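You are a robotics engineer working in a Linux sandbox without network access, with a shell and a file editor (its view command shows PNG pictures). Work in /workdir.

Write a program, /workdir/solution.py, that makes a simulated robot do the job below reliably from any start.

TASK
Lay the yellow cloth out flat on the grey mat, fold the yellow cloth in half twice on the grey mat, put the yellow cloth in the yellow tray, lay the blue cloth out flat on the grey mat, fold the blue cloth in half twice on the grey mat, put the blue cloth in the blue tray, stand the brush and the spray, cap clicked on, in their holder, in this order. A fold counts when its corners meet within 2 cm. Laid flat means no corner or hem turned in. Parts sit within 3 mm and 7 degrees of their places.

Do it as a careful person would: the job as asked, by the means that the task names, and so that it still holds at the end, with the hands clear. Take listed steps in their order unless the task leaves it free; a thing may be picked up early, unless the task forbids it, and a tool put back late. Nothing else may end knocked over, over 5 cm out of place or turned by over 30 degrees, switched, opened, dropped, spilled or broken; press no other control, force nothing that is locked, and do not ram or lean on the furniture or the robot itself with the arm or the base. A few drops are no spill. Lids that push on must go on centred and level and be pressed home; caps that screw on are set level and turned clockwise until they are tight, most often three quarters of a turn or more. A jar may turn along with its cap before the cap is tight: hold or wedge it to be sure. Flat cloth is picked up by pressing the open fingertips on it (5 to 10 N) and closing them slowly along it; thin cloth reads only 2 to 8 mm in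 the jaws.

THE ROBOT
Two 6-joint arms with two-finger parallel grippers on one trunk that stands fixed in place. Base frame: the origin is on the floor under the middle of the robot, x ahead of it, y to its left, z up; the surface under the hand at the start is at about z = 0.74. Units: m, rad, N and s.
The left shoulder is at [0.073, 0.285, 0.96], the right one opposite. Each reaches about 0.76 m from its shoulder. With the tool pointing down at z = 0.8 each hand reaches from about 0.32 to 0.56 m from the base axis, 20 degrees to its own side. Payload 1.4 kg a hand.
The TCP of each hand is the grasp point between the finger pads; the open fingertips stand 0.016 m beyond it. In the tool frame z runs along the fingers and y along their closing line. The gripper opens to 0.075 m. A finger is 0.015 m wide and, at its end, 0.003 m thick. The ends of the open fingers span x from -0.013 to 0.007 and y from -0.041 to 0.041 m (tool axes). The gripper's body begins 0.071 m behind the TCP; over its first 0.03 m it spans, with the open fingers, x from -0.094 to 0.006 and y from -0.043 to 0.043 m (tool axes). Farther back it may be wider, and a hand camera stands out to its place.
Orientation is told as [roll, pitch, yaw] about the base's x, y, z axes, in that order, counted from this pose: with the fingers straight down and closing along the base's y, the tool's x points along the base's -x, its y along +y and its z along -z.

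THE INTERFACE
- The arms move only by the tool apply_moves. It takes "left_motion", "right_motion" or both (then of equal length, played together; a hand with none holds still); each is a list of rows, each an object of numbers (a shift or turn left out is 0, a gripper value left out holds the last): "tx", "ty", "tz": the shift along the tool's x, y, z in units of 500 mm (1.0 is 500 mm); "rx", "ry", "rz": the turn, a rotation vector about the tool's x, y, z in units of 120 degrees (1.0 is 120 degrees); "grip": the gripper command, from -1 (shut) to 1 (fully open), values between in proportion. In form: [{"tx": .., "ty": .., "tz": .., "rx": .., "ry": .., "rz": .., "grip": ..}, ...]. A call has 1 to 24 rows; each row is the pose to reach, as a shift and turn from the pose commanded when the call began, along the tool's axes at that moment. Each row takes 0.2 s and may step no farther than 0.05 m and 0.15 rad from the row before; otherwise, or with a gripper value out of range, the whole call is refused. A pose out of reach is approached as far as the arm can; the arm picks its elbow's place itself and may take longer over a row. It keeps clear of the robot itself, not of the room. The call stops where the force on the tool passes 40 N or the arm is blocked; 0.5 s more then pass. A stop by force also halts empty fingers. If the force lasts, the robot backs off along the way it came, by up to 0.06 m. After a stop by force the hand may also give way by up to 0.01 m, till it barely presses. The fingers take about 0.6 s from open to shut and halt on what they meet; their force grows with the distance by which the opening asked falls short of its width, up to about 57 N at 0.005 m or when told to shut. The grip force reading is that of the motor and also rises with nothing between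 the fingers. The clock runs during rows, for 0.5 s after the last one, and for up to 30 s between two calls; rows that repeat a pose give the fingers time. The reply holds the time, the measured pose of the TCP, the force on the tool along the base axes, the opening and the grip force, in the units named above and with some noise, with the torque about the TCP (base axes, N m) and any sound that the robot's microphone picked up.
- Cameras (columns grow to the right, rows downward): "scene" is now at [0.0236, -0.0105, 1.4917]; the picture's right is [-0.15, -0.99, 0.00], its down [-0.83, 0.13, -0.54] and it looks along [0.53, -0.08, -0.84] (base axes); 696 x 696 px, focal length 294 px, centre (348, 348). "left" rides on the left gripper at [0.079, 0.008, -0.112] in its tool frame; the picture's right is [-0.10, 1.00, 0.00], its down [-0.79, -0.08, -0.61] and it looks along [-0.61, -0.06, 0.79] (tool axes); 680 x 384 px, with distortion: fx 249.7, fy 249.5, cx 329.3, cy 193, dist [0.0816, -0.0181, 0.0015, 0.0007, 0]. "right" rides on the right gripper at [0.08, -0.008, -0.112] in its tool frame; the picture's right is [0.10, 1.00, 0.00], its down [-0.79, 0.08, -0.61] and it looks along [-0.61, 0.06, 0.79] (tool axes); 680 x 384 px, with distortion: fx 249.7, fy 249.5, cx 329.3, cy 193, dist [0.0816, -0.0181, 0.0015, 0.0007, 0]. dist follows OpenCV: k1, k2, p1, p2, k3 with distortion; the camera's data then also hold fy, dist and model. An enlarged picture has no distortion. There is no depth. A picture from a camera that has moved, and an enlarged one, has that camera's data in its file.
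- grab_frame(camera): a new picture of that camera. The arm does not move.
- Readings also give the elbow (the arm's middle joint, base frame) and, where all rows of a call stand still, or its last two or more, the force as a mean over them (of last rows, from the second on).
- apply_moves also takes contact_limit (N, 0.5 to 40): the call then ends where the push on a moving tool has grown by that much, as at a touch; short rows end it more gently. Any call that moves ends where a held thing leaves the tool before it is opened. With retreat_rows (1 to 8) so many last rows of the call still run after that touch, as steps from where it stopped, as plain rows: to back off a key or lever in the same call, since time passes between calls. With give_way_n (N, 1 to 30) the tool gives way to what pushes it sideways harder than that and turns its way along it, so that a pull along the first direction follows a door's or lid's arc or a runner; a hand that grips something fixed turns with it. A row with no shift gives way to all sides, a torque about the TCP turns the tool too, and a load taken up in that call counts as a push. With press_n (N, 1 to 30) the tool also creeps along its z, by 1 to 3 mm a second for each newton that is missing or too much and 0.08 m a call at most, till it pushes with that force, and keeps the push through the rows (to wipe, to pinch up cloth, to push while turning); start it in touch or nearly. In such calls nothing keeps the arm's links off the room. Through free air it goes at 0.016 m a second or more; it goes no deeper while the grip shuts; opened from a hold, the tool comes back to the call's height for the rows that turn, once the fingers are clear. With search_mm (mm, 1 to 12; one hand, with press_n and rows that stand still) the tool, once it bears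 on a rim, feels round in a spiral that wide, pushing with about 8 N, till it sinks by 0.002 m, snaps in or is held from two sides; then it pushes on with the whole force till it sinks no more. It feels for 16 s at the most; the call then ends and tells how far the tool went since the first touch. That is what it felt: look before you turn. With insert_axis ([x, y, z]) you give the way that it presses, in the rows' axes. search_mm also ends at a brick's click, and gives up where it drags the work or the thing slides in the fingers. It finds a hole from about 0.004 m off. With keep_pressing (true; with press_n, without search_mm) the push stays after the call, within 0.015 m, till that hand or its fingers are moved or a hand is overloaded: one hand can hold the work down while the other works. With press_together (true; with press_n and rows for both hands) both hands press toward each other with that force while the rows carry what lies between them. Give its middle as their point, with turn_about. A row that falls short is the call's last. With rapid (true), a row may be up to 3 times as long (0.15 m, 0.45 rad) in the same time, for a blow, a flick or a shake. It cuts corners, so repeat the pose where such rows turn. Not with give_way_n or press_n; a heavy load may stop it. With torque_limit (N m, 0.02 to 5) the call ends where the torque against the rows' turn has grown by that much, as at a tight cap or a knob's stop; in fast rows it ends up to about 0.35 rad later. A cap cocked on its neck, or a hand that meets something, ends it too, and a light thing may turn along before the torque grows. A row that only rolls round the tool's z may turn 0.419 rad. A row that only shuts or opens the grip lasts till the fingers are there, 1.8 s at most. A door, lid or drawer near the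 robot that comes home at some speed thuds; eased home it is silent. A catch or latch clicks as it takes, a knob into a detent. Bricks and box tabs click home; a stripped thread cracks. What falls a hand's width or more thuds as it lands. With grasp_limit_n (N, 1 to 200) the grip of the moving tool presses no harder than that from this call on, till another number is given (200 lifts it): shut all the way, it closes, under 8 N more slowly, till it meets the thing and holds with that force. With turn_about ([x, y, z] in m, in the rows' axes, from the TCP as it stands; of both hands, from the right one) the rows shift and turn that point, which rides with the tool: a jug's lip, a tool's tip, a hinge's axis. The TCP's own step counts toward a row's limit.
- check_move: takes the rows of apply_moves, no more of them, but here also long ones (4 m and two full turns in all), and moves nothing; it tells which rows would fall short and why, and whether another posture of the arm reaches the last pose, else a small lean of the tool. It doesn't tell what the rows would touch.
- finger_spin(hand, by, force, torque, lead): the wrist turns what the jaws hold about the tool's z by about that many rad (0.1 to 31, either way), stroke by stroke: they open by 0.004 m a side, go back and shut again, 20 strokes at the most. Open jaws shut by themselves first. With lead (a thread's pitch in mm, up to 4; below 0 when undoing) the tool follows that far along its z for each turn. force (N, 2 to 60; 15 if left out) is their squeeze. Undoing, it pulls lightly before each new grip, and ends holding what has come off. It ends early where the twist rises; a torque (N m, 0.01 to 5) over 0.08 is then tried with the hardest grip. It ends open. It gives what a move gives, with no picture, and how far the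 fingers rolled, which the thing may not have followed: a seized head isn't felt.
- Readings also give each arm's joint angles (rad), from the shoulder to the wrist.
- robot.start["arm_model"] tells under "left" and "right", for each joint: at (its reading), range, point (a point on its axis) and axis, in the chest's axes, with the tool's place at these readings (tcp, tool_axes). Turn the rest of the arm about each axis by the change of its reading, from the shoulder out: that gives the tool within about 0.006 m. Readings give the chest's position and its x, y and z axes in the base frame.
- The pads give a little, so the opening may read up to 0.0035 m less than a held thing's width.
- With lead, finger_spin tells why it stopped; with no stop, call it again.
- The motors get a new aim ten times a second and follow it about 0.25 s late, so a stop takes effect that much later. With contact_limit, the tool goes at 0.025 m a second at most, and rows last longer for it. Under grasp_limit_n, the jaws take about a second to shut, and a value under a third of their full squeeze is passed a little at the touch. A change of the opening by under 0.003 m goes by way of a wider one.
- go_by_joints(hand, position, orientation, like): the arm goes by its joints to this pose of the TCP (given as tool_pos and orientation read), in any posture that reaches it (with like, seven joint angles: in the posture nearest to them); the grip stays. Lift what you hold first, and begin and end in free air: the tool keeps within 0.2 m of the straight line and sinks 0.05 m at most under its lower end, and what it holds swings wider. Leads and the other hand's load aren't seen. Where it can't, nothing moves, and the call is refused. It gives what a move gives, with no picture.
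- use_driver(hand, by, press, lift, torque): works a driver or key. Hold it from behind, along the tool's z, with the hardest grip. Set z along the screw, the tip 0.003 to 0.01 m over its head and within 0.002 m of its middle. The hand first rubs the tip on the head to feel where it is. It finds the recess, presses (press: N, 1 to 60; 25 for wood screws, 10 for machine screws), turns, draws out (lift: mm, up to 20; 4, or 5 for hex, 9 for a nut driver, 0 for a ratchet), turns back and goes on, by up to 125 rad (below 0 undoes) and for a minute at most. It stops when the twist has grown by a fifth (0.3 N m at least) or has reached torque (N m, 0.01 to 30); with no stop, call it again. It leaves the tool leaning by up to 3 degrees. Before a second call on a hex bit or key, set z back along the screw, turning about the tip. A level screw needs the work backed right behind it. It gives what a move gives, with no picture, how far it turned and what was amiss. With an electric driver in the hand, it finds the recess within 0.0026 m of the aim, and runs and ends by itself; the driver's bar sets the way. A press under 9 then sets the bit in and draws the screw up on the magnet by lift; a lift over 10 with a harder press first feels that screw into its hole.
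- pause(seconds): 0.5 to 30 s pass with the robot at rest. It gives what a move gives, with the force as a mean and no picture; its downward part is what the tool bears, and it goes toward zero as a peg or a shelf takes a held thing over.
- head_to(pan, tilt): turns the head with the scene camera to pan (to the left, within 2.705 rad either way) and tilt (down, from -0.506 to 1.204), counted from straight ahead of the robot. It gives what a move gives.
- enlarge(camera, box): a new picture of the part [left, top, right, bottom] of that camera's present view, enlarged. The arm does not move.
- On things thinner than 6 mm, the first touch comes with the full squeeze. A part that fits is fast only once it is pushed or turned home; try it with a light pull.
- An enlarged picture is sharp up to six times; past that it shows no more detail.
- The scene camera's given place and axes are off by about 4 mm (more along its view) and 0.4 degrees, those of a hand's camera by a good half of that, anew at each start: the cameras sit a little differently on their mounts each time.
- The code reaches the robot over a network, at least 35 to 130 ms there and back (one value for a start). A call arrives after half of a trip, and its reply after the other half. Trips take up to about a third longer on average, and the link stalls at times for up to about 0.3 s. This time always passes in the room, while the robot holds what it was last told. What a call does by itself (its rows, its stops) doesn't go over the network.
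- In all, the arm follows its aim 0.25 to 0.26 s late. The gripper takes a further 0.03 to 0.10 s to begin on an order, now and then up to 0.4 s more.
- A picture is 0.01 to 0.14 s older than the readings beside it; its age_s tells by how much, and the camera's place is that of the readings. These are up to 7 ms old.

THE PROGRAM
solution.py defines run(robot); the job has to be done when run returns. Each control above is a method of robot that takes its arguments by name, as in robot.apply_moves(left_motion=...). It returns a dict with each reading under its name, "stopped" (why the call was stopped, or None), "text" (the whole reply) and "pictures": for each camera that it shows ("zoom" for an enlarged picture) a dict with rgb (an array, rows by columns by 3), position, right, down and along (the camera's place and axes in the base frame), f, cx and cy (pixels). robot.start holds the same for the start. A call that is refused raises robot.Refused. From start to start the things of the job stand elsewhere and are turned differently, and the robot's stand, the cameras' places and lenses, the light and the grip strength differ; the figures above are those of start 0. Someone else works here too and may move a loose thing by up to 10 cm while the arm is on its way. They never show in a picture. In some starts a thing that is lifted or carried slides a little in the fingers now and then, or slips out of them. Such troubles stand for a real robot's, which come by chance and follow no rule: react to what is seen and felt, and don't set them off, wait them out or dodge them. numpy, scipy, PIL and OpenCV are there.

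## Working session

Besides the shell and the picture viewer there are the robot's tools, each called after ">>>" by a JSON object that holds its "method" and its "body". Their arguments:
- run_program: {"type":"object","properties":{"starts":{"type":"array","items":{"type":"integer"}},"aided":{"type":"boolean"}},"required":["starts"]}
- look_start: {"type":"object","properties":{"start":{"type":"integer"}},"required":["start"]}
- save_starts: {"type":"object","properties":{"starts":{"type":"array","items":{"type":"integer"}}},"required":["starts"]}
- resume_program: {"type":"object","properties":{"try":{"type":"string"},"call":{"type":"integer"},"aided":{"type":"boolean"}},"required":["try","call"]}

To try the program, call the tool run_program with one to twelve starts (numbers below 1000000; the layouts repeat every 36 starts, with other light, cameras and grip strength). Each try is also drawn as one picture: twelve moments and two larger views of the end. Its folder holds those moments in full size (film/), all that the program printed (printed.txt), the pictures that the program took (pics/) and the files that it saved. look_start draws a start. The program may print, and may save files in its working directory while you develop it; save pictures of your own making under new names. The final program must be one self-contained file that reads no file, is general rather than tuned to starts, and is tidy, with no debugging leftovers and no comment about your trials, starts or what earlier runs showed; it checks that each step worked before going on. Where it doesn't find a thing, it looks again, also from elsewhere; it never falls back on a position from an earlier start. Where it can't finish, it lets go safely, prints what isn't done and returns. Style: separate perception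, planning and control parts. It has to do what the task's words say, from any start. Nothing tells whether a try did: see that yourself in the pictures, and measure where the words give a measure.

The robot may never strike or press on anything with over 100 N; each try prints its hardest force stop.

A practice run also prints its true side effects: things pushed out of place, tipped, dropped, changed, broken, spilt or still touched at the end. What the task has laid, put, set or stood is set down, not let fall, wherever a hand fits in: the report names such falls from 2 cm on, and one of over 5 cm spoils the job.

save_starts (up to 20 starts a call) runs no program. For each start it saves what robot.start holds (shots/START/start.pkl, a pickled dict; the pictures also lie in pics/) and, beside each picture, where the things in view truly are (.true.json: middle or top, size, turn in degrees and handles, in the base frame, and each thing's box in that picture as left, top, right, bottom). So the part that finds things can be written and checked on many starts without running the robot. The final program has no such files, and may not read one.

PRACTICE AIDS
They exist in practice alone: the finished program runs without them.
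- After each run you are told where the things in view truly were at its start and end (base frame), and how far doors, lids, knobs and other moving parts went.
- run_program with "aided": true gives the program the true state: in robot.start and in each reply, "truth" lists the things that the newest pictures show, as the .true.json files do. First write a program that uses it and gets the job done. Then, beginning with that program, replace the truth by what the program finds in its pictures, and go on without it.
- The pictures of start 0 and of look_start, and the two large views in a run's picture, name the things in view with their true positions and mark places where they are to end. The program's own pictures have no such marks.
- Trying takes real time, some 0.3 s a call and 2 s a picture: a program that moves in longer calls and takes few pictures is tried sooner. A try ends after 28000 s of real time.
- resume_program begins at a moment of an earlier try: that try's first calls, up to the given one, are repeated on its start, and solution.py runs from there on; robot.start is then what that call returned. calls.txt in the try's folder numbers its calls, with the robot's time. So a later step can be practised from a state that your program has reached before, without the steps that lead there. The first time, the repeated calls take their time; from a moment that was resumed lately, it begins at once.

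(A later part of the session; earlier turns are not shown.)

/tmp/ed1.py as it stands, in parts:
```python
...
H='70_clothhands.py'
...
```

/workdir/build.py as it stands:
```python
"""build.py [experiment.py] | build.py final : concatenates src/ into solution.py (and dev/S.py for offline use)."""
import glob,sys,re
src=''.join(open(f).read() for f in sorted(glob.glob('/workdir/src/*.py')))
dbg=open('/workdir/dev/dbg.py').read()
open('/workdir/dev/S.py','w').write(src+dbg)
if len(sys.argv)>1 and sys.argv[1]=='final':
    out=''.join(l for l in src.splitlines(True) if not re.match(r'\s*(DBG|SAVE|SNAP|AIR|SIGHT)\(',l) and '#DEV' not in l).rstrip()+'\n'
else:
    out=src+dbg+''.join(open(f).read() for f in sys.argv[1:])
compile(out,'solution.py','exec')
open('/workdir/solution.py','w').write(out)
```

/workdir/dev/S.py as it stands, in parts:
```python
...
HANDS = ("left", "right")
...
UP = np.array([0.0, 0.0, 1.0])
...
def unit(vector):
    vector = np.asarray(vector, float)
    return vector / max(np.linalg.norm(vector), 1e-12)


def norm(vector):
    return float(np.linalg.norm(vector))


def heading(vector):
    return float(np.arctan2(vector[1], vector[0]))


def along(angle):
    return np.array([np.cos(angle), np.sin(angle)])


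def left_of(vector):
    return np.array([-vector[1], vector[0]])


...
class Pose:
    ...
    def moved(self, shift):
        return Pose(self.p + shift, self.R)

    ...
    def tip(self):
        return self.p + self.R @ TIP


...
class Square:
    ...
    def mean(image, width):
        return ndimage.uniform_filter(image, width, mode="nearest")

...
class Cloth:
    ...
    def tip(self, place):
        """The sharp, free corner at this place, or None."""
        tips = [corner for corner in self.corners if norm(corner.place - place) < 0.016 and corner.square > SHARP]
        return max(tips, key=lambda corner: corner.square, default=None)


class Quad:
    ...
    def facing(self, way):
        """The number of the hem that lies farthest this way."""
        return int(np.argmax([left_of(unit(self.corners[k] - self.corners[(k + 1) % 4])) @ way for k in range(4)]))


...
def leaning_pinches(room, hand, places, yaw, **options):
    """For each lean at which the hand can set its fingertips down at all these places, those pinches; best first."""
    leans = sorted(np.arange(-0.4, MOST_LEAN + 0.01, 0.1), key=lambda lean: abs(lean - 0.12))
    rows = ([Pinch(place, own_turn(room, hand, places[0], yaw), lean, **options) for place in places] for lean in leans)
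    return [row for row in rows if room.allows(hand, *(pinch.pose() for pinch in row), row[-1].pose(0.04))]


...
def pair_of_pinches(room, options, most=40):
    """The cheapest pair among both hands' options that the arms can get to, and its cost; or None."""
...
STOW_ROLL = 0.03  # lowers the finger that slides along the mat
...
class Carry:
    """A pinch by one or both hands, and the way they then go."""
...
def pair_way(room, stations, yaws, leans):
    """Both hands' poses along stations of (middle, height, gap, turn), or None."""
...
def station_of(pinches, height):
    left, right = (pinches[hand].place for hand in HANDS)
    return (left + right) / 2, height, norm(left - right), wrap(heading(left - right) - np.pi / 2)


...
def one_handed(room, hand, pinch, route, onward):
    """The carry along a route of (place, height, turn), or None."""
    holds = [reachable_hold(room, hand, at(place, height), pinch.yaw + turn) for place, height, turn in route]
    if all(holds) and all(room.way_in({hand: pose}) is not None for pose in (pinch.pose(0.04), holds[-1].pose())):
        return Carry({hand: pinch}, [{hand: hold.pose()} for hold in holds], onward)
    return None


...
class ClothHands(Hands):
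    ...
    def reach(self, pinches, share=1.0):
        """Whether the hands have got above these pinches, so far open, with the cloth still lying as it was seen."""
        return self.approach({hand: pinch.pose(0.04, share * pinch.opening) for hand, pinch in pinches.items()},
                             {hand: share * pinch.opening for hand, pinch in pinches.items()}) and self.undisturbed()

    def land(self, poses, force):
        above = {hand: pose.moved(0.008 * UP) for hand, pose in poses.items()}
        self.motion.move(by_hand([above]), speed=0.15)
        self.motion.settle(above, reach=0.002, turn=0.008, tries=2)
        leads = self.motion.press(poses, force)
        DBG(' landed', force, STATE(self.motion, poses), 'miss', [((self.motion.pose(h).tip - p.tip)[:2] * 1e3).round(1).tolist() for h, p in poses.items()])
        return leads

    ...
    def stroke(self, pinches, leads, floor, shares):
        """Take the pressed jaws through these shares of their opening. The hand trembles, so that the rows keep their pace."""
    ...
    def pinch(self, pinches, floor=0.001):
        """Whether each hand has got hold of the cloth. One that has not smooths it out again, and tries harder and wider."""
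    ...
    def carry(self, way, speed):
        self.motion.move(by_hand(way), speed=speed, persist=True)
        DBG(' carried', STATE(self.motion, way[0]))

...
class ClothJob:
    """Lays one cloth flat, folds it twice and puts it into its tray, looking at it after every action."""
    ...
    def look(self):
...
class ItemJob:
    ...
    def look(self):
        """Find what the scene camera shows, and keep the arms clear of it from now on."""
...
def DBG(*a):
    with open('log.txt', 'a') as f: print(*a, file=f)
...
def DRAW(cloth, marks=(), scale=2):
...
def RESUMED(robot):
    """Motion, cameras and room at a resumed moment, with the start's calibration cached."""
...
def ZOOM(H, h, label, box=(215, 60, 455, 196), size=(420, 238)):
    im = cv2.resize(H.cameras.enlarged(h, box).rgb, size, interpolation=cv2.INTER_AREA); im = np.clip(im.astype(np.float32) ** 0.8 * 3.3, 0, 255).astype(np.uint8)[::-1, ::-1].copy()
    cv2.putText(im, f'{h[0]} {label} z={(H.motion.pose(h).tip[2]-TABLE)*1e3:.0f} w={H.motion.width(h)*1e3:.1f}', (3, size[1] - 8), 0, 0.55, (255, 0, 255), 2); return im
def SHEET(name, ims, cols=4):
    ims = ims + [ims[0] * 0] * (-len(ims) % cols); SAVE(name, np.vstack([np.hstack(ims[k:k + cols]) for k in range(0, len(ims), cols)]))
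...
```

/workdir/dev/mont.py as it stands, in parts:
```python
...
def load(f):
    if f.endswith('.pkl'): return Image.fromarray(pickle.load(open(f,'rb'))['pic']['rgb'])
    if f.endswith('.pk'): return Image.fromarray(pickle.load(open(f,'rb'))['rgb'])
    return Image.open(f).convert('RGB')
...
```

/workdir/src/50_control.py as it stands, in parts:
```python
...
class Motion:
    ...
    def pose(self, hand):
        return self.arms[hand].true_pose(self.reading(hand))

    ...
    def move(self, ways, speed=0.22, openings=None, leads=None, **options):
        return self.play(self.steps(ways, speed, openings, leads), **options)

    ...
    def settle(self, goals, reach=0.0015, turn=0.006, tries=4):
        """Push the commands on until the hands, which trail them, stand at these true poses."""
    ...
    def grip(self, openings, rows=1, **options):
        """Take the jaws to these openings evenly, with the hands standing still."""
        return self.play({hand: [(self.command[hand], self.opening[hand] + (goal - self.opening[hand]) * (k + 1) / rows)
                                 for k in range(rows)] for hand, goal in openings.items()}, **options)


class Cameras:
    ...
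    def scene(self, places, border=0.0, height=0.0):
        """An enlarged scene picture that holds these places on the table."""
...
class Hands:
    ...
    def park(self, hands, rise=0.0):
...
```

```bash
cd /workdir; cat src/50_control.py
```

```text
# ----------------------------------------------------------------------------
# Control: moves, cameras and touches
# ----------------------------------------------------------------------------

ROW_TIME, MAX_ROWS = 0.2, 24
FREE_GRIP = 200.0  # the grasp limit that is none


def grip_value(opening):
    return float(np.clip(2 * opening / FULL_OPENING - 1, -1, 1))


class Motion:
    """Moves the hands between true poses, keeping track of what is commanded."""

    def __init__(self, robot):
        self.robot = robot
        self.reply = robot.start
        self.arms = {hand: Arm(hand) for hand in HANDS}
        self.command = {hand: self.reading(hand) for hand in HANDS}
        self.adrift = dict.fromkeys(HANDS, False)
        self.snaps = 0  # how many have been heard
        self.opening = {hand: FULL_OPENING if self.width(hand) > 0.07 else self.width(hand) for hand in HANDS}

    def call(self, name, **arguments):
        reply = getattr(self.robot, name)(**arguments)
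        if "left_tool_pos" in reply:
            self.reply = reply
        self.snaps += bool(re.search("heard:.*(snap|click)", reply["text"]))
        return reply

    def reading(self, hand):
        turn = Rotation.from_euler("xyz", self.reply[hand + "_orientation"]).as_matrix()
        return Pose(np.array(self.reply[hand + "_tool_pos"], float), turn @ POINTING_DOWN)

    def pose(self, hand):
        return self.arms[hand].true_pose(self.reading(hand))

    def width(self, hand):
        return self.reply[hand + "_gripper_width"]

    def squeeze(self, hand):
        return self.reply[hand + "_gripper_force"]

    def force(self, hand):
        return np.array(self.reply[hand + "_force"], float)

    def _rows(self, hand, steps):
        start, rows = self.command[hand], []
        for pose, opening in steps:
            shift = start.R.T @ (pose.p - start.p) / 0.5
            turn = rot_vector(start.R.T @ pose.R) / np.radians(120)
            values = map(float, (*shift, *turn, grip_value(opening)))
            rows.append(dict(zip(("tx", "ty", "tz", "rx", "ry", "rz", "grip"), values)))
        return rows

    def _short_rows(self, rows, scale):
        """The rows cut up so that none steps too far, each with the number of the row that it came from."""
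        last, result = self.command, []
        for number, row in enumerate(rows):
            poses = {hand: self.arms[hand].within_reach(pose) for hand, (pose, _) in row.items()}
            count = 1 + int(max(max(norm(pose.p - last[hand].p) / 0.049, norm(rot_vector(last[hand].R.T @ pose.R)) / 0.147)
                                for hand, pose in poses.items()) / scale)
            result += [(number, {hand: (last[hand].towards(pose, (k + 1) / count), row[hand][1]) for hand, pose in poses.items()})
                       for k in range(count)]
            last = poses
        return result

    def play(self, steps, persist=False, **options):
        """Run rows of (commanded pose, opening) per hand. Returns why they ended early, or None.

        With persist they go on after a row that falls short or in which the jaws come up empty.
        """
        rows = [{hand: way[min(k, len(way) - 1)] for hand, way in steps.items()} for k in range(max(map(len, steps.values())))]
        while rows:
            short = self._short_rows(rows, 3 if options.get("rapid") else 1)
            numbers, part = zip(*short[:MAX_ROWS])
            reply = self.call("apply_moves", **{hand + "_motion": self._rows(hand, [row[hand] for row in part])
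                                                for hand in steps}, **options)
            cut = reply["stopped"] or " ".join(f"{key} {reply[key]}" for key in reply if "out of reach" in key)
            row = re.search(r"row (\d+)", cut)
            done = int(np.clip(int(row.group(1)), 1, len(part))) if row else len(part)
            for hand in steps:
                self.command[hand], self.opening[hand] = part[done - 1][hand]
            for hand in HANDS:
                if reply["stopped"] or f"{hand} hand" in cut:
                    only_turned = not reply["stopped"] and all(float(way) < 0.002 for way in re.findall(r"short by ([\d.]+) m", cut) or [1])
                    self.command[hand] = Pose((self.command[hand] if only_turned else self.reading(hand)).p, self.reading(hand).R)
                    self.adrift[hand] |= not reply["stopped"]
            if cut and not (persist and ("out of reach" in cut or "left the tool" in cut)):
                return cut
            rows = rows[numbers[done - 1] + 1:] if cut else [row for _, row in short[MAX_ROWS:]]
        return None

    def resume_command(self, hand):
        """In free air, command the pose anew if a row has fallen short or the hand is far from it."""
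        if self.adrift[hand] or norm(self.lead(hand).p) > 0.025:
            command = self.command[hand]
            angles = Rotation.from_matrix(command.R @ POINTING_DOWN).as_euler("xyz")
            try:
                self.call("go_by_joints", hand=hand, position=command.p.tolist(), orientation=angles.tolist(),
                          like=list(self.reply[hand + "_joint angles"]))
                self.adrift[hand] = False
            except self.robot.Refused:
                pass

    def steps(self, ways, speed, openings=None, leads=None):
        """Rows through the true poses in ways, all hands passing theirs together."""
        rows = {hand: [] for hand in ways}
        last, passed = dict(self.command), {hand: self.reading(hand) for hand in ways}
        for poses in zip(*ways.values()):
            aims = {hand: self.arms[hand].reading_for(pose) for hand, pose in zip(ways, poses)}
            goal = {hand: aim.led(leads[hand]) if leads else self.arms[hand].overcoming(passed[hand], aim)
                    for hand, aim in aims.items()}
            passed = aims
            count = max(max(norm(goal[hand].p - last[hand].p) / (speed * ROW_TIME),
                            norm(rot_vector(last[hand].R.T @ goal[hand].R)) / 0.14) for hand in ways)
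            count = max(1, int(np.ceil(count)))
            for hand in ways:
                opening = (openings or {}).get(hand, self.opening[hand])
                rows[hand] += [(last[hand].towards(goal[hand], (k + 1) / count), opening) for k in range(count)]
            last.update(goal)
        return rows

    def move(self, ways, speed=0.22, openings=None, leads=None, **options):
        return self.play(self.steps(ways, speed, openings, leads), **options)

    def travel(self, ways, openings=None, **options):
        """Go through these true poses in free air, turning the joints evenly."""
        rows = {hand: [] for hand in ways}
        last = {hand: self.arms[hand].joints(self.command[hand]) for hand in ways}
        for poses in zip(*ways.values()):
            goal = {hand: self.arms[hand].joints(self.arms[hand].reading_for(pose)) for hand, pose in zip(ways, poses)}
            for count in itertools.count(1):
                part = {hand: [self.arms[hand].chain(q)[0] for q in np.linspace(last[hand], goal[hand], count + 1)]
                        for hand in ways}
                if all(norm(b.p - a.p) < 0.06 and norm(rot_vector(a.R.T @ b.R)) < 0.24
                       for way in part.values() for a, b in zip(way, way[1:])):
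                    break
            for hand in ways:
                rows[hand] += [(pose, (openings or {}).get(hand, self.opening[hand])) for pose in part[hand][1:]]
            last = goal
        for hand, way in rows.items():
            (end, opening), before = way.pop(), way[-1][0] if way else self.command[hand]
            way += [(before.towards(end, share), opening) for share in (0.55, 0.85, 1.0, 1.0)]
        return self.play(rows, rapid=True, **options)

    def lead(self, hand):
        """How far the command is ahead of the reading."""
        command, reading = self.command[hand], self.reading(hand)
        return Pose(command.p - reading.p, command.R @ reading.R.T)

    def press(self, poses, force):
        """From just above, press down at these true poses. Returns the leads that keep the push."""
        lags = {hand: self.lead(hand) for hand in poses}
        leads = {hand: lags[hand].led(self.arms[hand].give(pose, -force * UP)) for hand, pose in poses.items()}
        rows = self.steps({hand: [pose] for hand, pose in poses.items()}, 0.1, leads=lags)
        for hand, pose in poses.items():
            touch, opening = rows[hand][-1]
            push = self.arms[hand].reading_for(pose).led(leads[hand])
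            rows[hand] += [(touch, opening), (push, opening)]
        self.play(rows)
        return leads

    def settle(self, goals, reach=0.0015, turn=0.006, tries=4):
        """Push the commands on until the hands, which trail them, stand at these true poses."""
        goals = {hand: self.arms[hand].reading_for(pose) for hand, pose in goals.items()}
        for _ in range(tries):
            steps = {}
            for hand, goal in goals.items():
                arm, now = self.arms[hand], self.reading(hand)
                if norm(goal.tip - now.tip) > reach or norm(rot_vector(goal.R @ now.R.T)) > turn:
                    q, aimed = arm.joints(now), arm.joints(self.command[hand])
                    error = np.clip(arm.joints(goal) - q, -0.03, 0.03)
                    lead = np.sign(error) * np.clip(np.sign(error) * (aimed - q), 0.6 * arm.LAG, 3 * arm.LAG)
                    aim = arm.chain(np.where(abs(error) > min(0.0012, reach), q + error + lead, aimed))[0]
                    steps[hand] = [(aim, self.opening[hand])]
            if not steps:
                return None
            cut = self.play(steps)
            if cut:
                return cut
        return None

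    def grip(self, openings, rows=1, **options):
        """Take the jaws to these openings evenly, with the hands standing still."""
        return self.play({hand: [(self.command[hand], self.opening[hand] + (goal - self.opening[hand]) * (k + 1) / rows)
                                 for k in range(rows)] for hand, goal in openings.items()}, **options)


class Cameras:
    """Takes pictures and gives them their cameras' true poses."""

    def __init__(self, motion):
        self.motion = motion
        self.correction = Pose(np.zeros(3), np.eye(3))
        self.wide, self.head = {}, None

    def _take(self, camera, name, **arguments):
        reply = self.motion.call(name, camera=camera, **arguments)
        view = View(next(iter(reply["pictures"].values())))
        if camera == "scene":
            view.pose = Pose(view.told.p + self.correction.p, self.correction.R @ view.told.R)
        else:
            view.pose = self.motion.arms[camera].true_camera(self.motion.reading(camera), view.told)
        return view

    def whole(self, camera):
        self.wide[camera] = self._take(camera, "grab_frame")
        return self.wide[camera]

    def enlarged(self, camera, box):
        return self._take(camera, "enlarge", box=[int(round(v)) for v in box])

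    def scene(self, places, border=0.0, height=0.0):
        """An enlarged scene picture that holds these places on the table."""
        wide = self.wide["scene"]
        corners = [at(place + border * corner, z) for place in np.atleast_2d(places)
                   for corner in SQUARE for z in (0.0, height)]
        pixels = wide.project(corners)
        size = len(wide.rgb)
        half = float(np.clip(np.ptp(pixels, axis=0).max() / 2, size / 12, size / 2))
        middle = np.clip((pixels.min(0) + pixels.max(0)) / 2, half, size - half)
        return self.enlarged("scene", [*(middle - half), *(middle + half)])

    def glance(self, find):
        """Turn the head this way and that until find(view) gives something, and turn it back."""
        pan, tilt = self.head
        for more_pan, more_tilt in ((0.0, 0.0), (0.4, -0.1), (-0.4, -0.1)):
            self.motion.call("head_to", pan=pan + more_pan, tilt=tilt + more_tilt)
            found = find(self.enlarged("scene", [140, 140, 556, 556]))
            if found:
                break
        self.motion.call("head_to", pan=pan, tilt=tilt)
        return found

    def close_up(self, hand, points):
        """An enlarged picture from a hand that holds these points."""
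        wide = self.whole(hand)
        pixels, size = wide.project(points), np.array(wide.rgb.shape[1::-1])
        half = size / 2 * np.clip((np.ptp(pixels, axis=0) / size).max(), 0.25, 0.7)
        middle = np.clip((pixels.min(0) + pixels.max(0)) / 2, half, size - half)
        return self.enlarged(hand, [*(middle - half), *(middle + half)])


def by_hand(way):
    """A list of poses per hand, from a list of steps that each give every hand's pose."""
    return {hand: [step[hand] for step in way] for hand in way[0]}


class Hands:
    """Takes the hands between their parking places and the work."""

    def __init__(self, motion, cameras, room):
        self.motion, self.cameras, self.room = motion, cameras, room

    def approach(self, poses, openings=None):
        """Whether the hands got from their parking places to these poses."""
        via = self.room.way_in(poses)
        if via is None: DBG(' APPROACH no way')  #DEV
        if via is None or self.motion.travel(by_hand(via + [poses]), openings, persist=True):
            return False
        for hand in poses:
            self.motion.resume_command(hand)
        if any(norm(self.motion.pose(hand).tip - pose.tip) > 0.02 for hand, pose in poses.items()): DBG(' APPROACH off', [((self.motion.pose(hand).tip - pose.tip) * 1e3).round() for hand, pose in poses.items()])  #DEV
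        return all(norm(self.motion.pose(hand).tip - pose.tip) < 0.035 for hand, pose in poses.items())

    def park(self, hands, rise=0.0):
        motion, poses = self.motion, {hand: self.motion.pose(hand) for hand in hands}
        if rise:
            poses = {hand: self.room.raised(hand, pose, rise * UP) or pose.moved(rise * UP) for hand, pose in poses.items()}
            motion.move(by_hand([poses]), speed=0.15, persist=True)
        parked, via = {hand: parking_pose(hand) for hand in hands}, self.room.way_in(poses)
        if via is None and len(hands) > 1:
            for hand in sorted(hands, key=lambda hand: poses[hand].p[0]):
                self.park([hand])
            return
        motion.travel(by_hand((via or []) + [parked]), persist=True)
        for hand in hands:
            motion.resume_command(hand)

    def stand_down(self):
        """Set down whatever a hand still holds, and park both."""
        for hand in HANDS:
            if self.motion.opening[hand] == 0:
                pose = self.motion.pose(hand)
                if self.motion.width(hand) > 0.0005:
                    self.motion.move({hand: [pose.moved((TABLE + 0.01 - pose.tip[2]) * UP)]}, speed=0.05, contact_limit=6)
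                self.motion.grip({hand: PINCH_OPENING})
            if norm(self.motion.pose(hand).p - parking_pose(hand).p) > 0.03:
                self.park([hand], 0.06)
```

```bash
cd /workdir; cat dev/ed.py; cat > dev/e34.py <<'E'
V = dict(held=0.032, out=0.010, release='sweep')
BOX = (170, 20, 510, 212)
def end_pinches(room, corners, onward):
    line = left_of(onward) * np.sign(left_of(onward) @ (corners[1] - corners[0])); op = V['held'] + V['out']
    places = [c + i * line + (V['held'] - op / 2) * onward for c, i in zip(corners, (0.012, -0.016))]
    options = {}
    for hand, k in zip(HANDS, np.argsort([-p[1] for p in places])):
        yaw = heading(line * (1 - 2 * k)); anchor = np.sign(left_of(along(yaw)) @ onward)
        options[hand] = sorted(((2 * (p.lean - 0.15) ** 2, p) for p, in leaning_pinches(room, hand, [places[k]], yaw, opening=op, anchor=anchor, roll=anchor * STOW_ROLL)), key=lambda o: o[0])
    pair = pair_of_pinches(room, options)
    return pair and pair[1]
def plan_over(room, quad, spine):
    a, b, c, d = np.roll(quad.corners, -quad.facing(spine), 0)
    for held, far in sorted((([a, d], [b, c]), ([b, c], [a, d])), key=lambda e: e[0][0][0] + e[0][1][0]):
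        span = np.mean(far, 0) - np.mean(held, 0); onward = unit(span)
        P = end_pinches(room, held, onward)
        if not P: continue
        middle, _, gap, turn = station_of(P, 0); middle = middle + onward * P['left'].opening / 2; run = norm(span) - 2 * V['held']
        st = [(middle + s * run * onward, z, gap + 0.003, turn) for s, z in ((0.1, 0.03), (0.29, 0.062), (0.5, 0.08), (0.73, 0.06), (0.91, 0.03), (1.0, 0.008))]
        way = pair_way(room, st, {h: p.yaw - turn for h, p in P.items()}, {h: p.lean for h, p in P.items()})
        if way: return Carry(P, way, onward)
def DEV_HOOK(job): pass
def run(robot):
    try:
        m, c, room = RESUMED(robot); ims = []
        job = ClothJob(m, c, room, 'yellow', 1); job.look(); H = job.hands; q = job.quad
        plan = room.plan(plan_over, q, along(np.radians(60))); P = plan.pinches; DBG(P); u = np.r_[plan.onward, 0]
        def shot(label):
            ims.extend(ZOOM(H, h, label, BOX) for h in HANDS)
        H.reach(P); H.pinch(P, 0.002); shot('closed')
        H.carry(plan.way[:2], 0.11); shot('up')
        H.carry(plan.way[2:], 0.11); m.settle(plan.way[-1], reach=0.003, turn=0.05, tries=2); shot('down')
        m.grip(dict.fromkeys(P, 0.02)); shot('open')
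        H.carry([{h: p.moved(0.045 * u) for h, p in plan.way[-1].items()}], 0.06); shot('swept')
        H.park(P, 0.05); job.last = 'fold2'; job.look()
        ims.append(cv2.resize(DRAW(job.cloth)[:374], (420, 238), interpolation=cv2.INTER_AREA))
        SHEET('steps', ims, 4)
    except Exception:
        import traceback; DBG(traceback.format_exc())
E
python3 build.py dev/e34.py
```

```text
import re
def sub(f,a,b,n=1):
    s=open('/workdir/src/'+f).read(); assert s.count(a)>=1,(f,a); assert n==0 or s.count(a)==n,(f,a,s.count(a)); open('/workdir/src/'+f,'w').write(s.replace(a,b))
def between(f,a,b,new):
    s=open('/workdir/src/'+f).read(); i=s.index(a); j=s.index(b,i) if b else len(s); open('/workdir/src/'+f,'w').write(s[:i]+new+s[j:])
```

>>> {"method": "resume_program", "body": {"try": "048_start12", "call": 92}}

```text
start 12: the program ran to its end; ended at 158 s after 33 calls; force stops 0; side effects: none; picture: runs/062_start12/film.png
truly, at the start (base frame, m): yellow cloth middle [0.353, 0.289, 0.754]; grey mat top [0.433, 0.06, 0.74], turned -90.0 degrees; yellow tray top [0.573, 0.332, 0.744], turned -90.0 degrees; blue cloth middle [0.369, -0.241, 0.755]; blue tray top [0.573, -0.212, 0.744], turned -90.0 degrees; screen spray middle [0.317, -0.435, 0.786], turned 21.0 degrees; dust brush middle [0.304, -0.31, 0.787], turned 169.0 degrees; spray cap middle [0.384, -0.343, 0.754], turned -131.0 degrees; blue tray middle [0.573, -0.212, 0.75], turned -90.0 degrees
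truly, at the end (base frame, m): yellow cloth middle [0.53, -0.031, 0.745]; grey mat top [0.433, 0.06, 0.74], turned -90.0 degrees; yellow tray top [0.573, 0.332, 0.744], turned -90.0 degrees; blue cloth middle [0.369, -0.241, 0.755]; blue tray top [0.573, -0.212, 0.744], turned -90.0 degrees; screen spray middle [0.317, -0.435, 0.786], turned 21.0 degrees; dust brush middle [0.304, -0.31, 0.787], turned 169.0 degrees; spray cap middle [0.384, -0.343, 0.754], turned -131.0 degrees
```

```bash
cd /workdir; cut -c1-330 runs/062_start12/log.txt; cp runs/062_start12/d*_steps.jpg /tmp/a.jpg
```

```text
/workdir/runs/062_start12 Square(middle=array([0.4358, 0.061 ]), yaw=0.0) [#5 t=133.5 real=3]
 TRAY yellow [0.143 0.274] 0.0
SEEN yellow heap d002 A=327 len [258, 127, 254, 128] cgap [1, 4, 2, 3] hgap 3 tips [0.9, 0.7, 0.4, 0.9] over -12 [#7 t=133.5 real=4]
{'left': Pinch(place=array([0.3614, 0.1138]), yaw=-2.0254066965603994, lean=np.float64(0.4999999999999998), opening=0.042, anchor=np.float64(1.0), roll=np.float64(0.03)), 'right': Pinch(place=array([0.3203, 0.0226]), yaw=1.116185957029394, lean=np.float64(0.5999999999999998), opening=0.042, anchor=np.float64(-1.0), roll=np.float
 landed 7.0 l [0.359 0.115] z=0.9 tilt=1.3 w=41.6 g=0 F=[-2.  0. 10.] | r [0.319 0.022] z=0.7 tilt=-1.8 w=41.8 g=0 F=[ 1.  1. 11.] t=139.9 #11 miss [[-2.1, 1.6], [-1.3, -0.5]]
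 closed l [0.371 0.109] z=0.7 tilt=-1.5 w=3.1 g=26 F=[-4.  3.  8.] | r [0.337 0.014] z=1.3 tilt=-0.7 w=3.6 g=17 F=[-5. -3. 10.] t=142.3 #12
 squeezed l [0.372 0.109] z=0.7 tilt=-1.4 w=2.6 g=59 F=[-2.  2.  9.] | r [0.337 0.014] z=1.4 tilt=-0.6 w=2.7 g=59 F=[-3. -1. 10.] t=143.7 #13
 carried l [0.428 0.08 ] z=59.4 tilt=0.1 w=2.6 g=59 F=[-6.  1.  1.] | r [ 0.391 -0.009] z=60.7 tilt=-0.1 w=2.7 g=60 F=[-1.  1. -3.] t=145.7 #16
 carried l [0.554 0.021] z=10.3 tilt=16.5 w=2.6 g=59 F=[0. 0. 3.] | r [ 0.513 -0.071] z=10.6 tilt=-0.0 w=2.7 g=59 F=[-6. -2.  4.] t=148.6 #19
 carried l [0.581 0.007] z=8.4 tilt=16.0 w=20.6 g=0 F=[-12.   5.   2.] | r [ 0.553 -0.091] z=5.5 tilt=-0.4 w=19.4 g=0 F=[-7. -3.  3.] t=153.4 #27
SEEN yellow fold2 d004 A=168 len [129, 137, 124, 132] cgap [4, 7, 9, 1] hgap 6 tips [0.8, 0.1, 0.1, 0.3] over 15 [#33 t=158.1 real=51]
```

View /tmp/a.jpg

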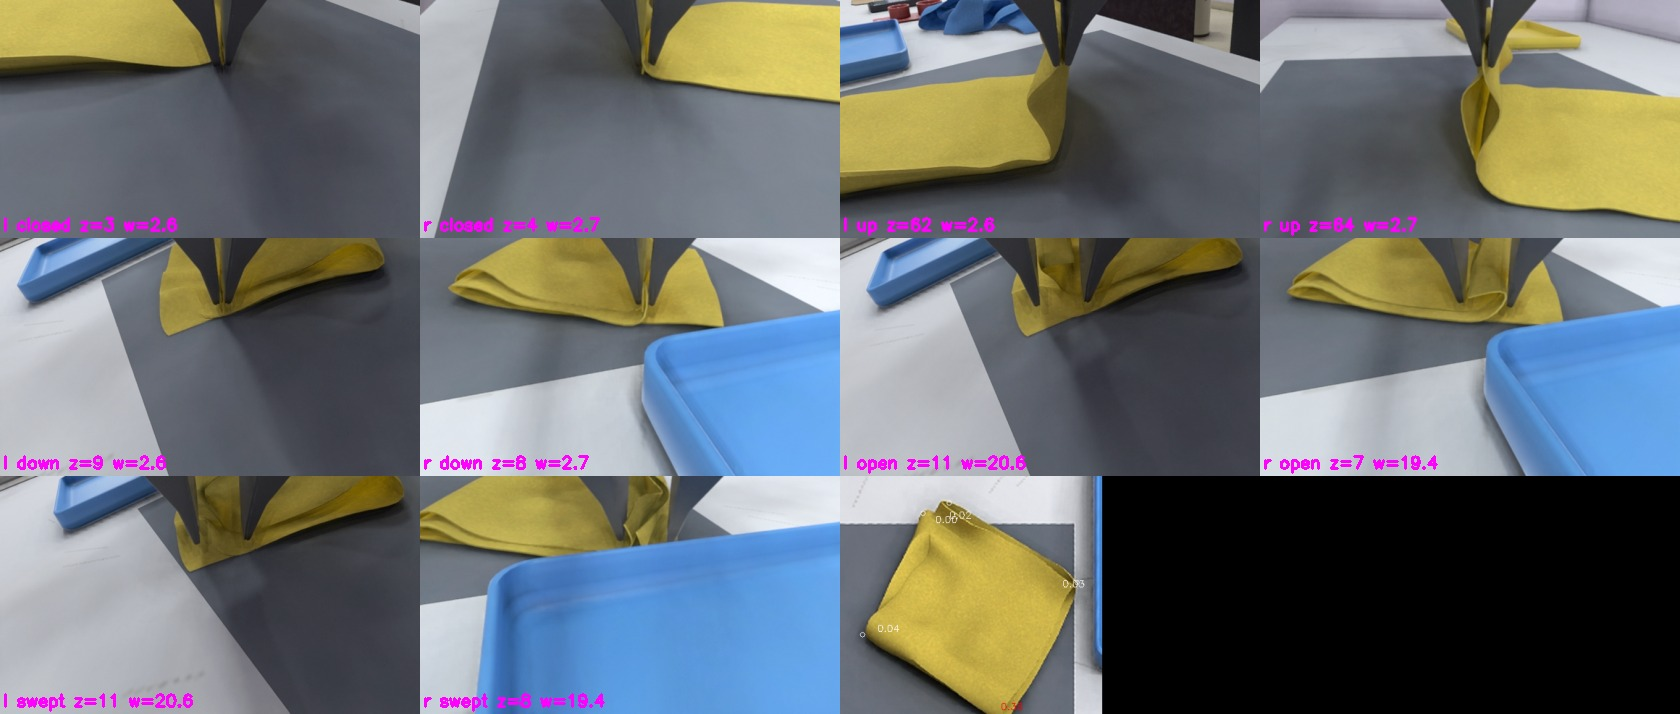

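```bash
cd /workdir; cat dev/pk2jpg.py; cat dev/raw.py; python3 - <<'E'
import pickle,cv2,numpy as np
d=pickle.load(open('/workdir/runs/062_start12/d003_fold2.pk','rb')); a=d['rgb'][...,::-1]
b=cv2.resize(cv2.imread('/workdir/runs/062_start12/d004_fold2.jpg')[:460,:460],a.shape[:2])
cv2.imwrite('/tmp/a.jpg',np.hstack([a,b]))
E
```

```text
import sys,pickle,cv2
for f in sys.argv[1:]:
    d=pickle.load(open(f,'rb')); cv2.imwrite(f[:-3]+'_raw.jpg',d['rgb'][...,::-1])
import sys,glob,pickle,cv2,numpy as np
sys.path.insert(0,'/workdir/dev')
from S import *
ims=[]
for f in sys.argv[2:]:
    v=LOAD(f); im=v.rgb; im=cv2.resize(im,(380,380),interpolation=cv2.INTER_AREA); im=np.clip(im.astype(np.float32)**0.8*3.3,0,255).astype(np.uint8)
    cv2.putText(im,f.split('runs/')[-1].replace('start','')[:-3],(2,14),0,0.5,(255,0,255),1); ims.append(im)
c=int(sys.argv[1]); ims+=[ims[0]*0]*(-len(ims)%c)
cv2.imwrite('/tmp/a.png',np.vstack([np.hstack(ims[k:k+c]) for k in range(0,len(ims),c)])[...,::-1])
```

View /tmp/a.jpg

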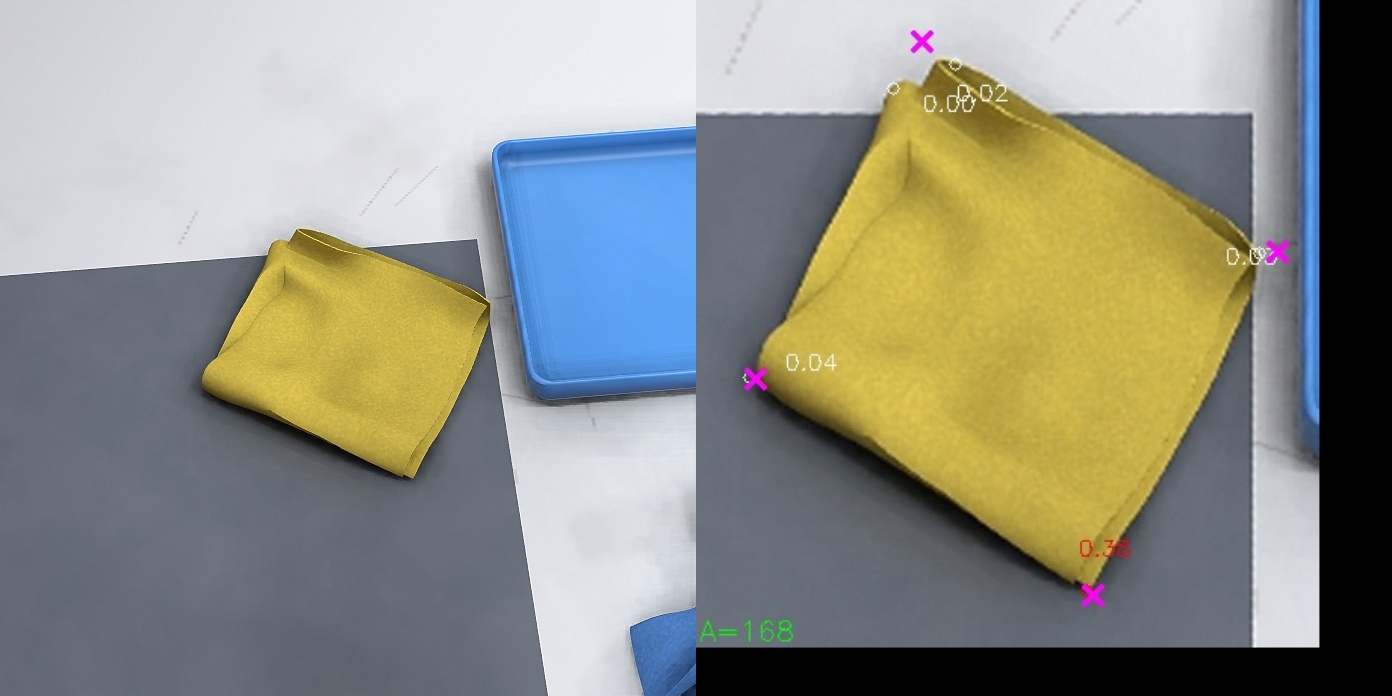

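```bash
cd /workdir; python3 - <<'E'
s=open('dev/e34.py').read()
a=s.index("        H.carry([{h: p.moved(0.045 * u)"); b=s.index("        H.park(P, 0.05)")
s=s[:a]+"""        for dx, dz in ((0.008, 0.015), (0.026, 0.011), (0.044, 0.002)):
            H.carry([{h: p.moved(dx * u + dz * UP) for h, p in plan.way[-1].items()}], 0.06); shot(f'{dx}')
"""+s[b:]
s=s.replace("H.carry(plan.way[:2], 0.11); shot('up')\n        H.carry(plan.way[2:], 0.11)","H.carry(plan.way, 0.11)").replace("; shot('down')","")
s=s.replace("ims.append(cv2.resize(DRAW(job.cloth)[:374], (420, 238), interpolation=cv2.INTER_AREA))","ims.append(cv2.resize(job.cloth.view.rgb[190:515, 61:635], (420, 238), interpolation=cv2.INTER_AREA))")
open('dev/e34.py','w').write(s)
E
python3 build.py dev/e34.py
```

```text
(no output)
```

>>> {"method": "resume_program", "body": {"try": "048_start12", "call": 92}}

```text
start 12: the program ran to its end; ended at 160 s after 34 calls; force stops 0; side effects: none; picture: runs/063_start12/film.png
truly, at the start (base frame, m): yellow cloth middle [0.353, 0.289, 0.754]; grey mat top [0.433, 0.06, 0.74], turned -90.0 degrees; yellow tray top [0.573, 0.332, 0.744], turned -90.0 degrees; blue cloth middle [0.369, -0.241, 0.755]; blue tray top [0.573, -0.212, 0.744], turned -90.0 degrees; screen spray middle [0.317, -0.435, 0.786], turned 21.0 degrees; dust brush middle [0.304, -0.31, 0.787], turned 169.0 degrees; spray cap middle [0.384, -0.343, 0.754], turned -131.0 degrees; blue tray middle [0.573, -0.212, 0.75], turned -90.0 degrees
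truly, at the end (base frame, m): yellow cloth middle [0.509, -0.018, 0.744]; grey mat top [0.433, 0.06, 0.74], turned -90.0 degrees; yellow tray top [0.573, 0.332, 0.744], turned -90.0 degrees; blue cloth middle [0.369, -0.241, 0.755]; blue tray top [0.573, -0.212, 0.744], turned -90.0 degrees; screen spray middle [0.317, -0.435, 0.786], turned 21.0 degrees; dust brush middle [0.304, -0.31, 0.787], turned 169.0 degrees; spray cap middle [0.384, -0.343, 0.754], turned -131.0 degrees
```

```bash
cd /workdir; tail -n +5 runs/063_start12/log.txt | cut -c1-200; cp runs/063_start12/d*_steps.jpg /tmp/a.jpg
```

```text
 landed 7.0 l [0.36  0.115] z=1.2 tilt=1.6 w=41.6 g=0 F=[ 3. -0.  9.] | r [0.318 0.021] z=0.6 tilt=-1.8 w=41.9 g=0 F=[ 0.  0. 10.] t=140.1 #11 miss [[-1.4, 1.0], [-2.1, -1.2]]
 closed l [0.37  0.109] z=0.7 tilt=-1.6 w=2.3 g=18 F=[-5.  3.  9.] | r [0.336 0.015] z=1.4 tilt=-0.5 w=3.5 g=14 F=[-3. -0.  9.] t=142.6 #12
 squeezed l [0.37  0.109] z=0.8 tilt=-1.8 w=2.2 g=59 F=[-5.  2. 10.] | r [0.336 0.015] z=1.4 tilt=-0.5 w=2.3 g=59 F=[-2.  0.  9.] t=143.4 #13
 carried l [0.557 0.019] z=12.6 tilt=16.7 w=1.9 g=59 F=[ 3. -0.  2.] | r [ 0.515 -0.071] z=11.4 tilt=-0.5 w=2.3 g=59 F=[-4. -1.  4.] t=147.5 #16
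 carried l [0.56  0.018] z=19.8 tilt=16.0 w=20.3 g=0 F=[ 0. -0.  0.] | r [ 0.515 -0.078] z=13.6 tilt=0.5 w=20.4 g=0 F=[-5. -1. -2.] t=152.2 #22
 carried l [0.576 0.009] z=19.6 tilt=16.5 w=20.3 g=0 F=[-14.   5.   2.] | r [ 0.537 -0.083] z=18.4 tilt=-0.4 w=20.4 g=0 F=[-6. -0.  1.] t=153.5 #25
 carried l [0.581 0.007] z=10.4 tilt=16.3 w=20.3 g=0 F=[-8.  3.  1.] | r [ 0.551 -0.092] z=7.4 tilt=-0.3 w=20.4 g=0 F=[-7. -2.  2.] t=154.8 #28
SEEN yellow fold2 d004 A=166 len [129, 131, 132, 128] cgap [5, 3, 4, 9] hgap 5 tips [0.8, 0.7, 1.0, 0.7] over -7 [#34 t=159.6 real=46]
```

View /tmp/a.jpg

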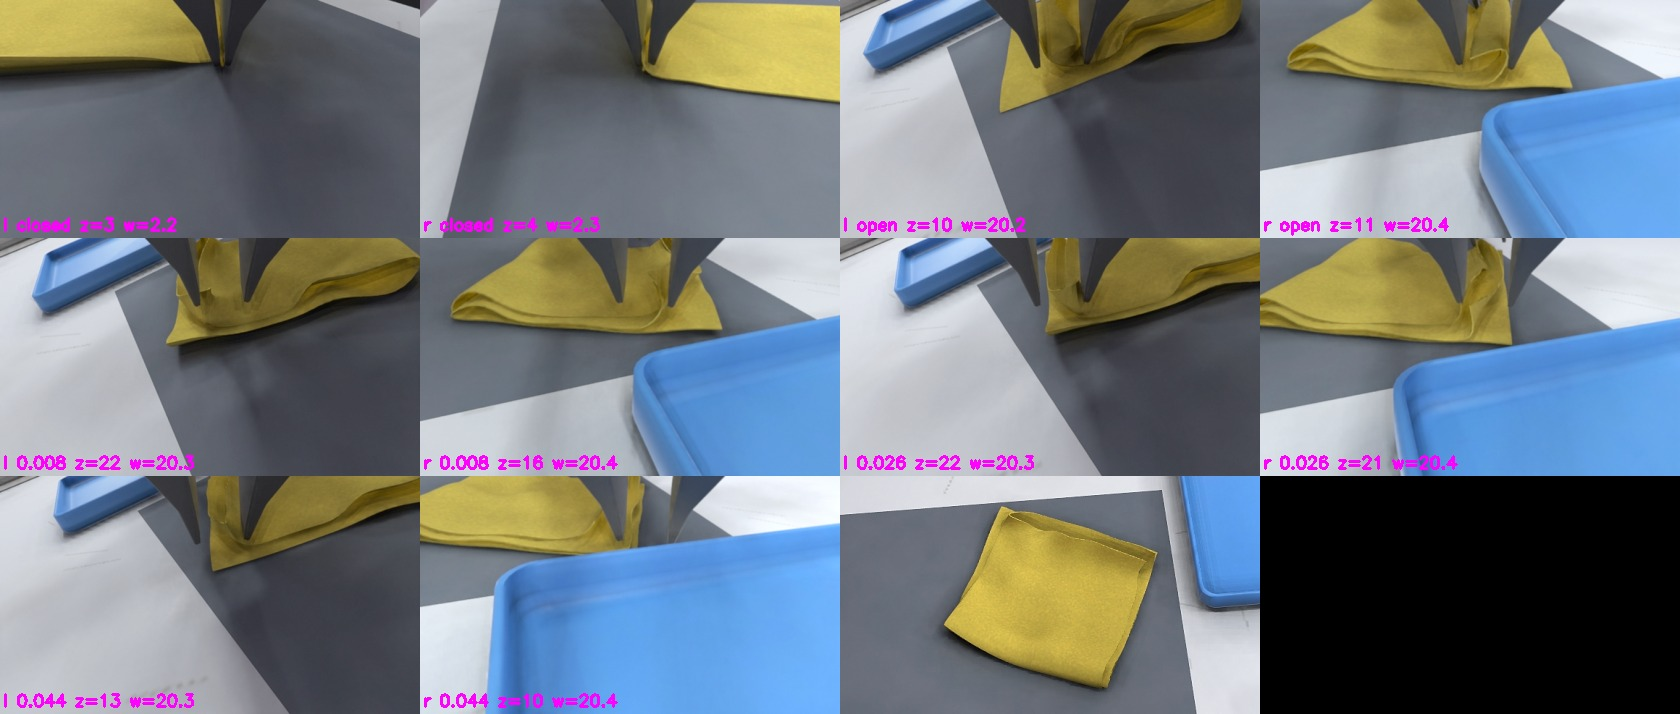

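```bash
cd /workdir; cat > dev/e35.py <<'E'
V = dict(held=0.032, out=0.010, share=0.58)
BOX = (130, 0, 550, 237)
def plan_over(room, quad, spine):
    a, b, c, d = np.roll(quad.corners, -quad.facing(spine), 0)
    start, end = sorted((a + V['share'] * (d - a), b + V['share'] * (c - b)), key=lambda p: p[0])
    onward = unit(end - start); op = V['held'] + V['out']; run = norm(end - start) - 2 * V['held']
    for hand, half in (('right', 1), ('left', -1)):
        yaw = heading(onward) + half * np.pi / 2; anchor = -half
        for p, in leaning_pinches(room, hand, [start + (V['held'] - op / 2) * onward], yaw, opening=op, anchor=anchor, roll=anchor * STOW_ROLL):
            route = [(start + (V['held'] + s * run) * onward, z, 0.0) for s, z in ((0.1, 0.03), (0.29, 0.062), (0.5, 0.08), (0.75, 0.066), (0.95, 0.036), (1.0, 0.008))]
            plan = one_handed(room, hand, p, route, onward)
            if plan: return plan
def DEV_HOOK(job): pass
def run(robot):
    try:
        m, c, room = RESUMED(robot); ims = []
        job = ClothJob(m, c, room, 'yellow', 1); job.look(); H = job.hands; q = job.quad
        plan = room.plan(plan_over, q, along(np.radians(60))); P = plan.pinches; DBG(P); u = np.r_[plan.onward, 0]; (h, p), = P.items()
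        def shot(label):
            ims.append(ZOOM(H, h, label, BOX)); ims.append(cv2.resize(c.scene(m.pose(h).tip[:2] - 0.02 * u[:2], 0.11, 0.02).rgb[150:545], (420, 238), interpolation=cv2.INTER_AREA))
        H.reach(P); H.pinch(P, 0.002); shot('closed')
        H.carry(plan.way[:3], 0.11); shot('up')
        H.carry(plan.way[3:], 0.11); m.settle(plan.way[-1], reach=0.003, turn=0.05, tries=2); shot('down')
        m.grip(dict.fromkeys(P, 0.02))
        H.carry([{h: plan.way[-1][h].moved(dx * u + dz * UP)} for dx, dz in ((0.008, 0.015), (0.026, 0.013), (0.03, 0.03))], 0.06); shot('toppled')
        root = plan.way[-1][h].tip[:2]
        w = replace(p, place=root - 0.005 * u[:2] + 0.025 * u[:2], opening=0.05, anchor=-p.anchor, roll=p.anchor * 0.05)
        m.move({h: [w.pose(0.04, 0.0)]}, openings={h: 0.0})
        H.stroke({h: w}, H.land({h: w.pose(0.003, 0.0)}, 4.0), 0.003, H.OPEN); shot('wiped')
        H.park(P, 0.05); job.last = 'fold2'; job.look()
        ims.append(cv2.resize(job.cloth.view.rgb[190:515, 61:635], (420, 238), interpolation=cv2.INTER_AREA))
        SHEET('steps', ims, 4)
    except Exception:
        import traceback; DBG(traceback.format_exc())
E
python3 build.py dev/e35.py
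```

```text
(no output)
```

>>> {"method": "resume_program", "body": {"try": "048_start12", "call": 92}}

```text
start 12: the program ran to its end; ended at 166 s after 39 calls; force stops 0; side effects: none; picture: runs/064_start12/film.png
truly, at the start (base frame, m): yellow cloth middle [0.353, 0.289, 0.754]; grey mat top [0.433, 0.06, 0.74], turned -90.0 degrees; yellow tray top [0.573, 0.332, 0.744], turned -90.0 degrees; blue cloth middle [0.369, -0.241, 0.755]; blue tray top [0.573, -0.212, 0.744], turned -90.0 degrees; screen spray middle [0.317, -0.435, 0.786], turned 21.0 degrees; dust brush middle [0.304, -0.31, 0.787], turned 169.0 degrees; spray cap middle [0.384, -0.343, 0.754], turned -131.0 degrees; blue tray middle [0.573, -0.212, 0.75], turned -90.0 degrees
truly, at the end (base frame, m): yellow cloth middle [0.505, -0.011, 0.745]; grey mat top [0.433, 0.06, 0.74], turned -90.0 degrees; yellow tray top [0.573, 0.332, 0.744], turned -90.0 degrees; blue cloth middle [0.369, -0.241, 0.755]; blue tray top [0.573, -0.212, 0.744], turned -90.0 degrees; screen spray middle [0.317, -0.435, 0.786], turned 21.0 degrees; dust brush middle [0.304, -0.31, 0.787], turned 169.0 degrees; spray cap middle [0.384, -0.343, 0.754], turned -131.0 degrees
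```

```bash
cd /workdir; tail -n +4 runs/064_start12/log.txt | cut -c1-200; cp runs/064_start12/d*_steps.jpg /tmp/a.jpg
```

```text
{'right': Pinch(place=array([0.3357, 0.0571]), yaw=1.1166426462706376, lean=np.float64(0.09999999999999987), opening=0.042, anchor=-1, roll=-0.03)}
 landed 7.0 r [0.333 0.054] z=0.6 tilt=-1.5 w=41.8 g=0 F=[2. 3. 6.] t=141.8 #13 miss [[-3.2, -3.1]]
 closed r [0.35  0.043] z=0.6 tilt=-0.7 w=2.8 g=59 F=[-3. -1.  5.] t=144.2 #14
 carried r [0.439 0.002] z=75.3 tilt=-4.6 w=2.8 g=59 F=[ 8.  8. -0.] t=146.9 #17
 carried r [ 0.527 -0.038] z=9.9 tilt=-9.5 w=2.8 g=59 F=[-6. -3.  2.] t=149.4 #20
 carried r [ 0.556 -0.05 ] z=41.2 tilt=-9.9 w=19.7 g=0 F=[ 1.  2. -1.] t=153.7 #25
 landed 4.0 r [ 0.512 -0.041] z=1.8 tilt=-2.4 w=0.0 g=45 F=[-9. -7.  5.] t=158.6 #32 miss [[-11.4, -6.6]]
SEEN yellow fold2 d004 A=170 len [133, 128, 127, 135] cgap [8, 5, 7, 5] hgap 6 tips [0.2, 0.7, 0.6, 0.3] over -3 [#39 t=165.7 real=43]
```

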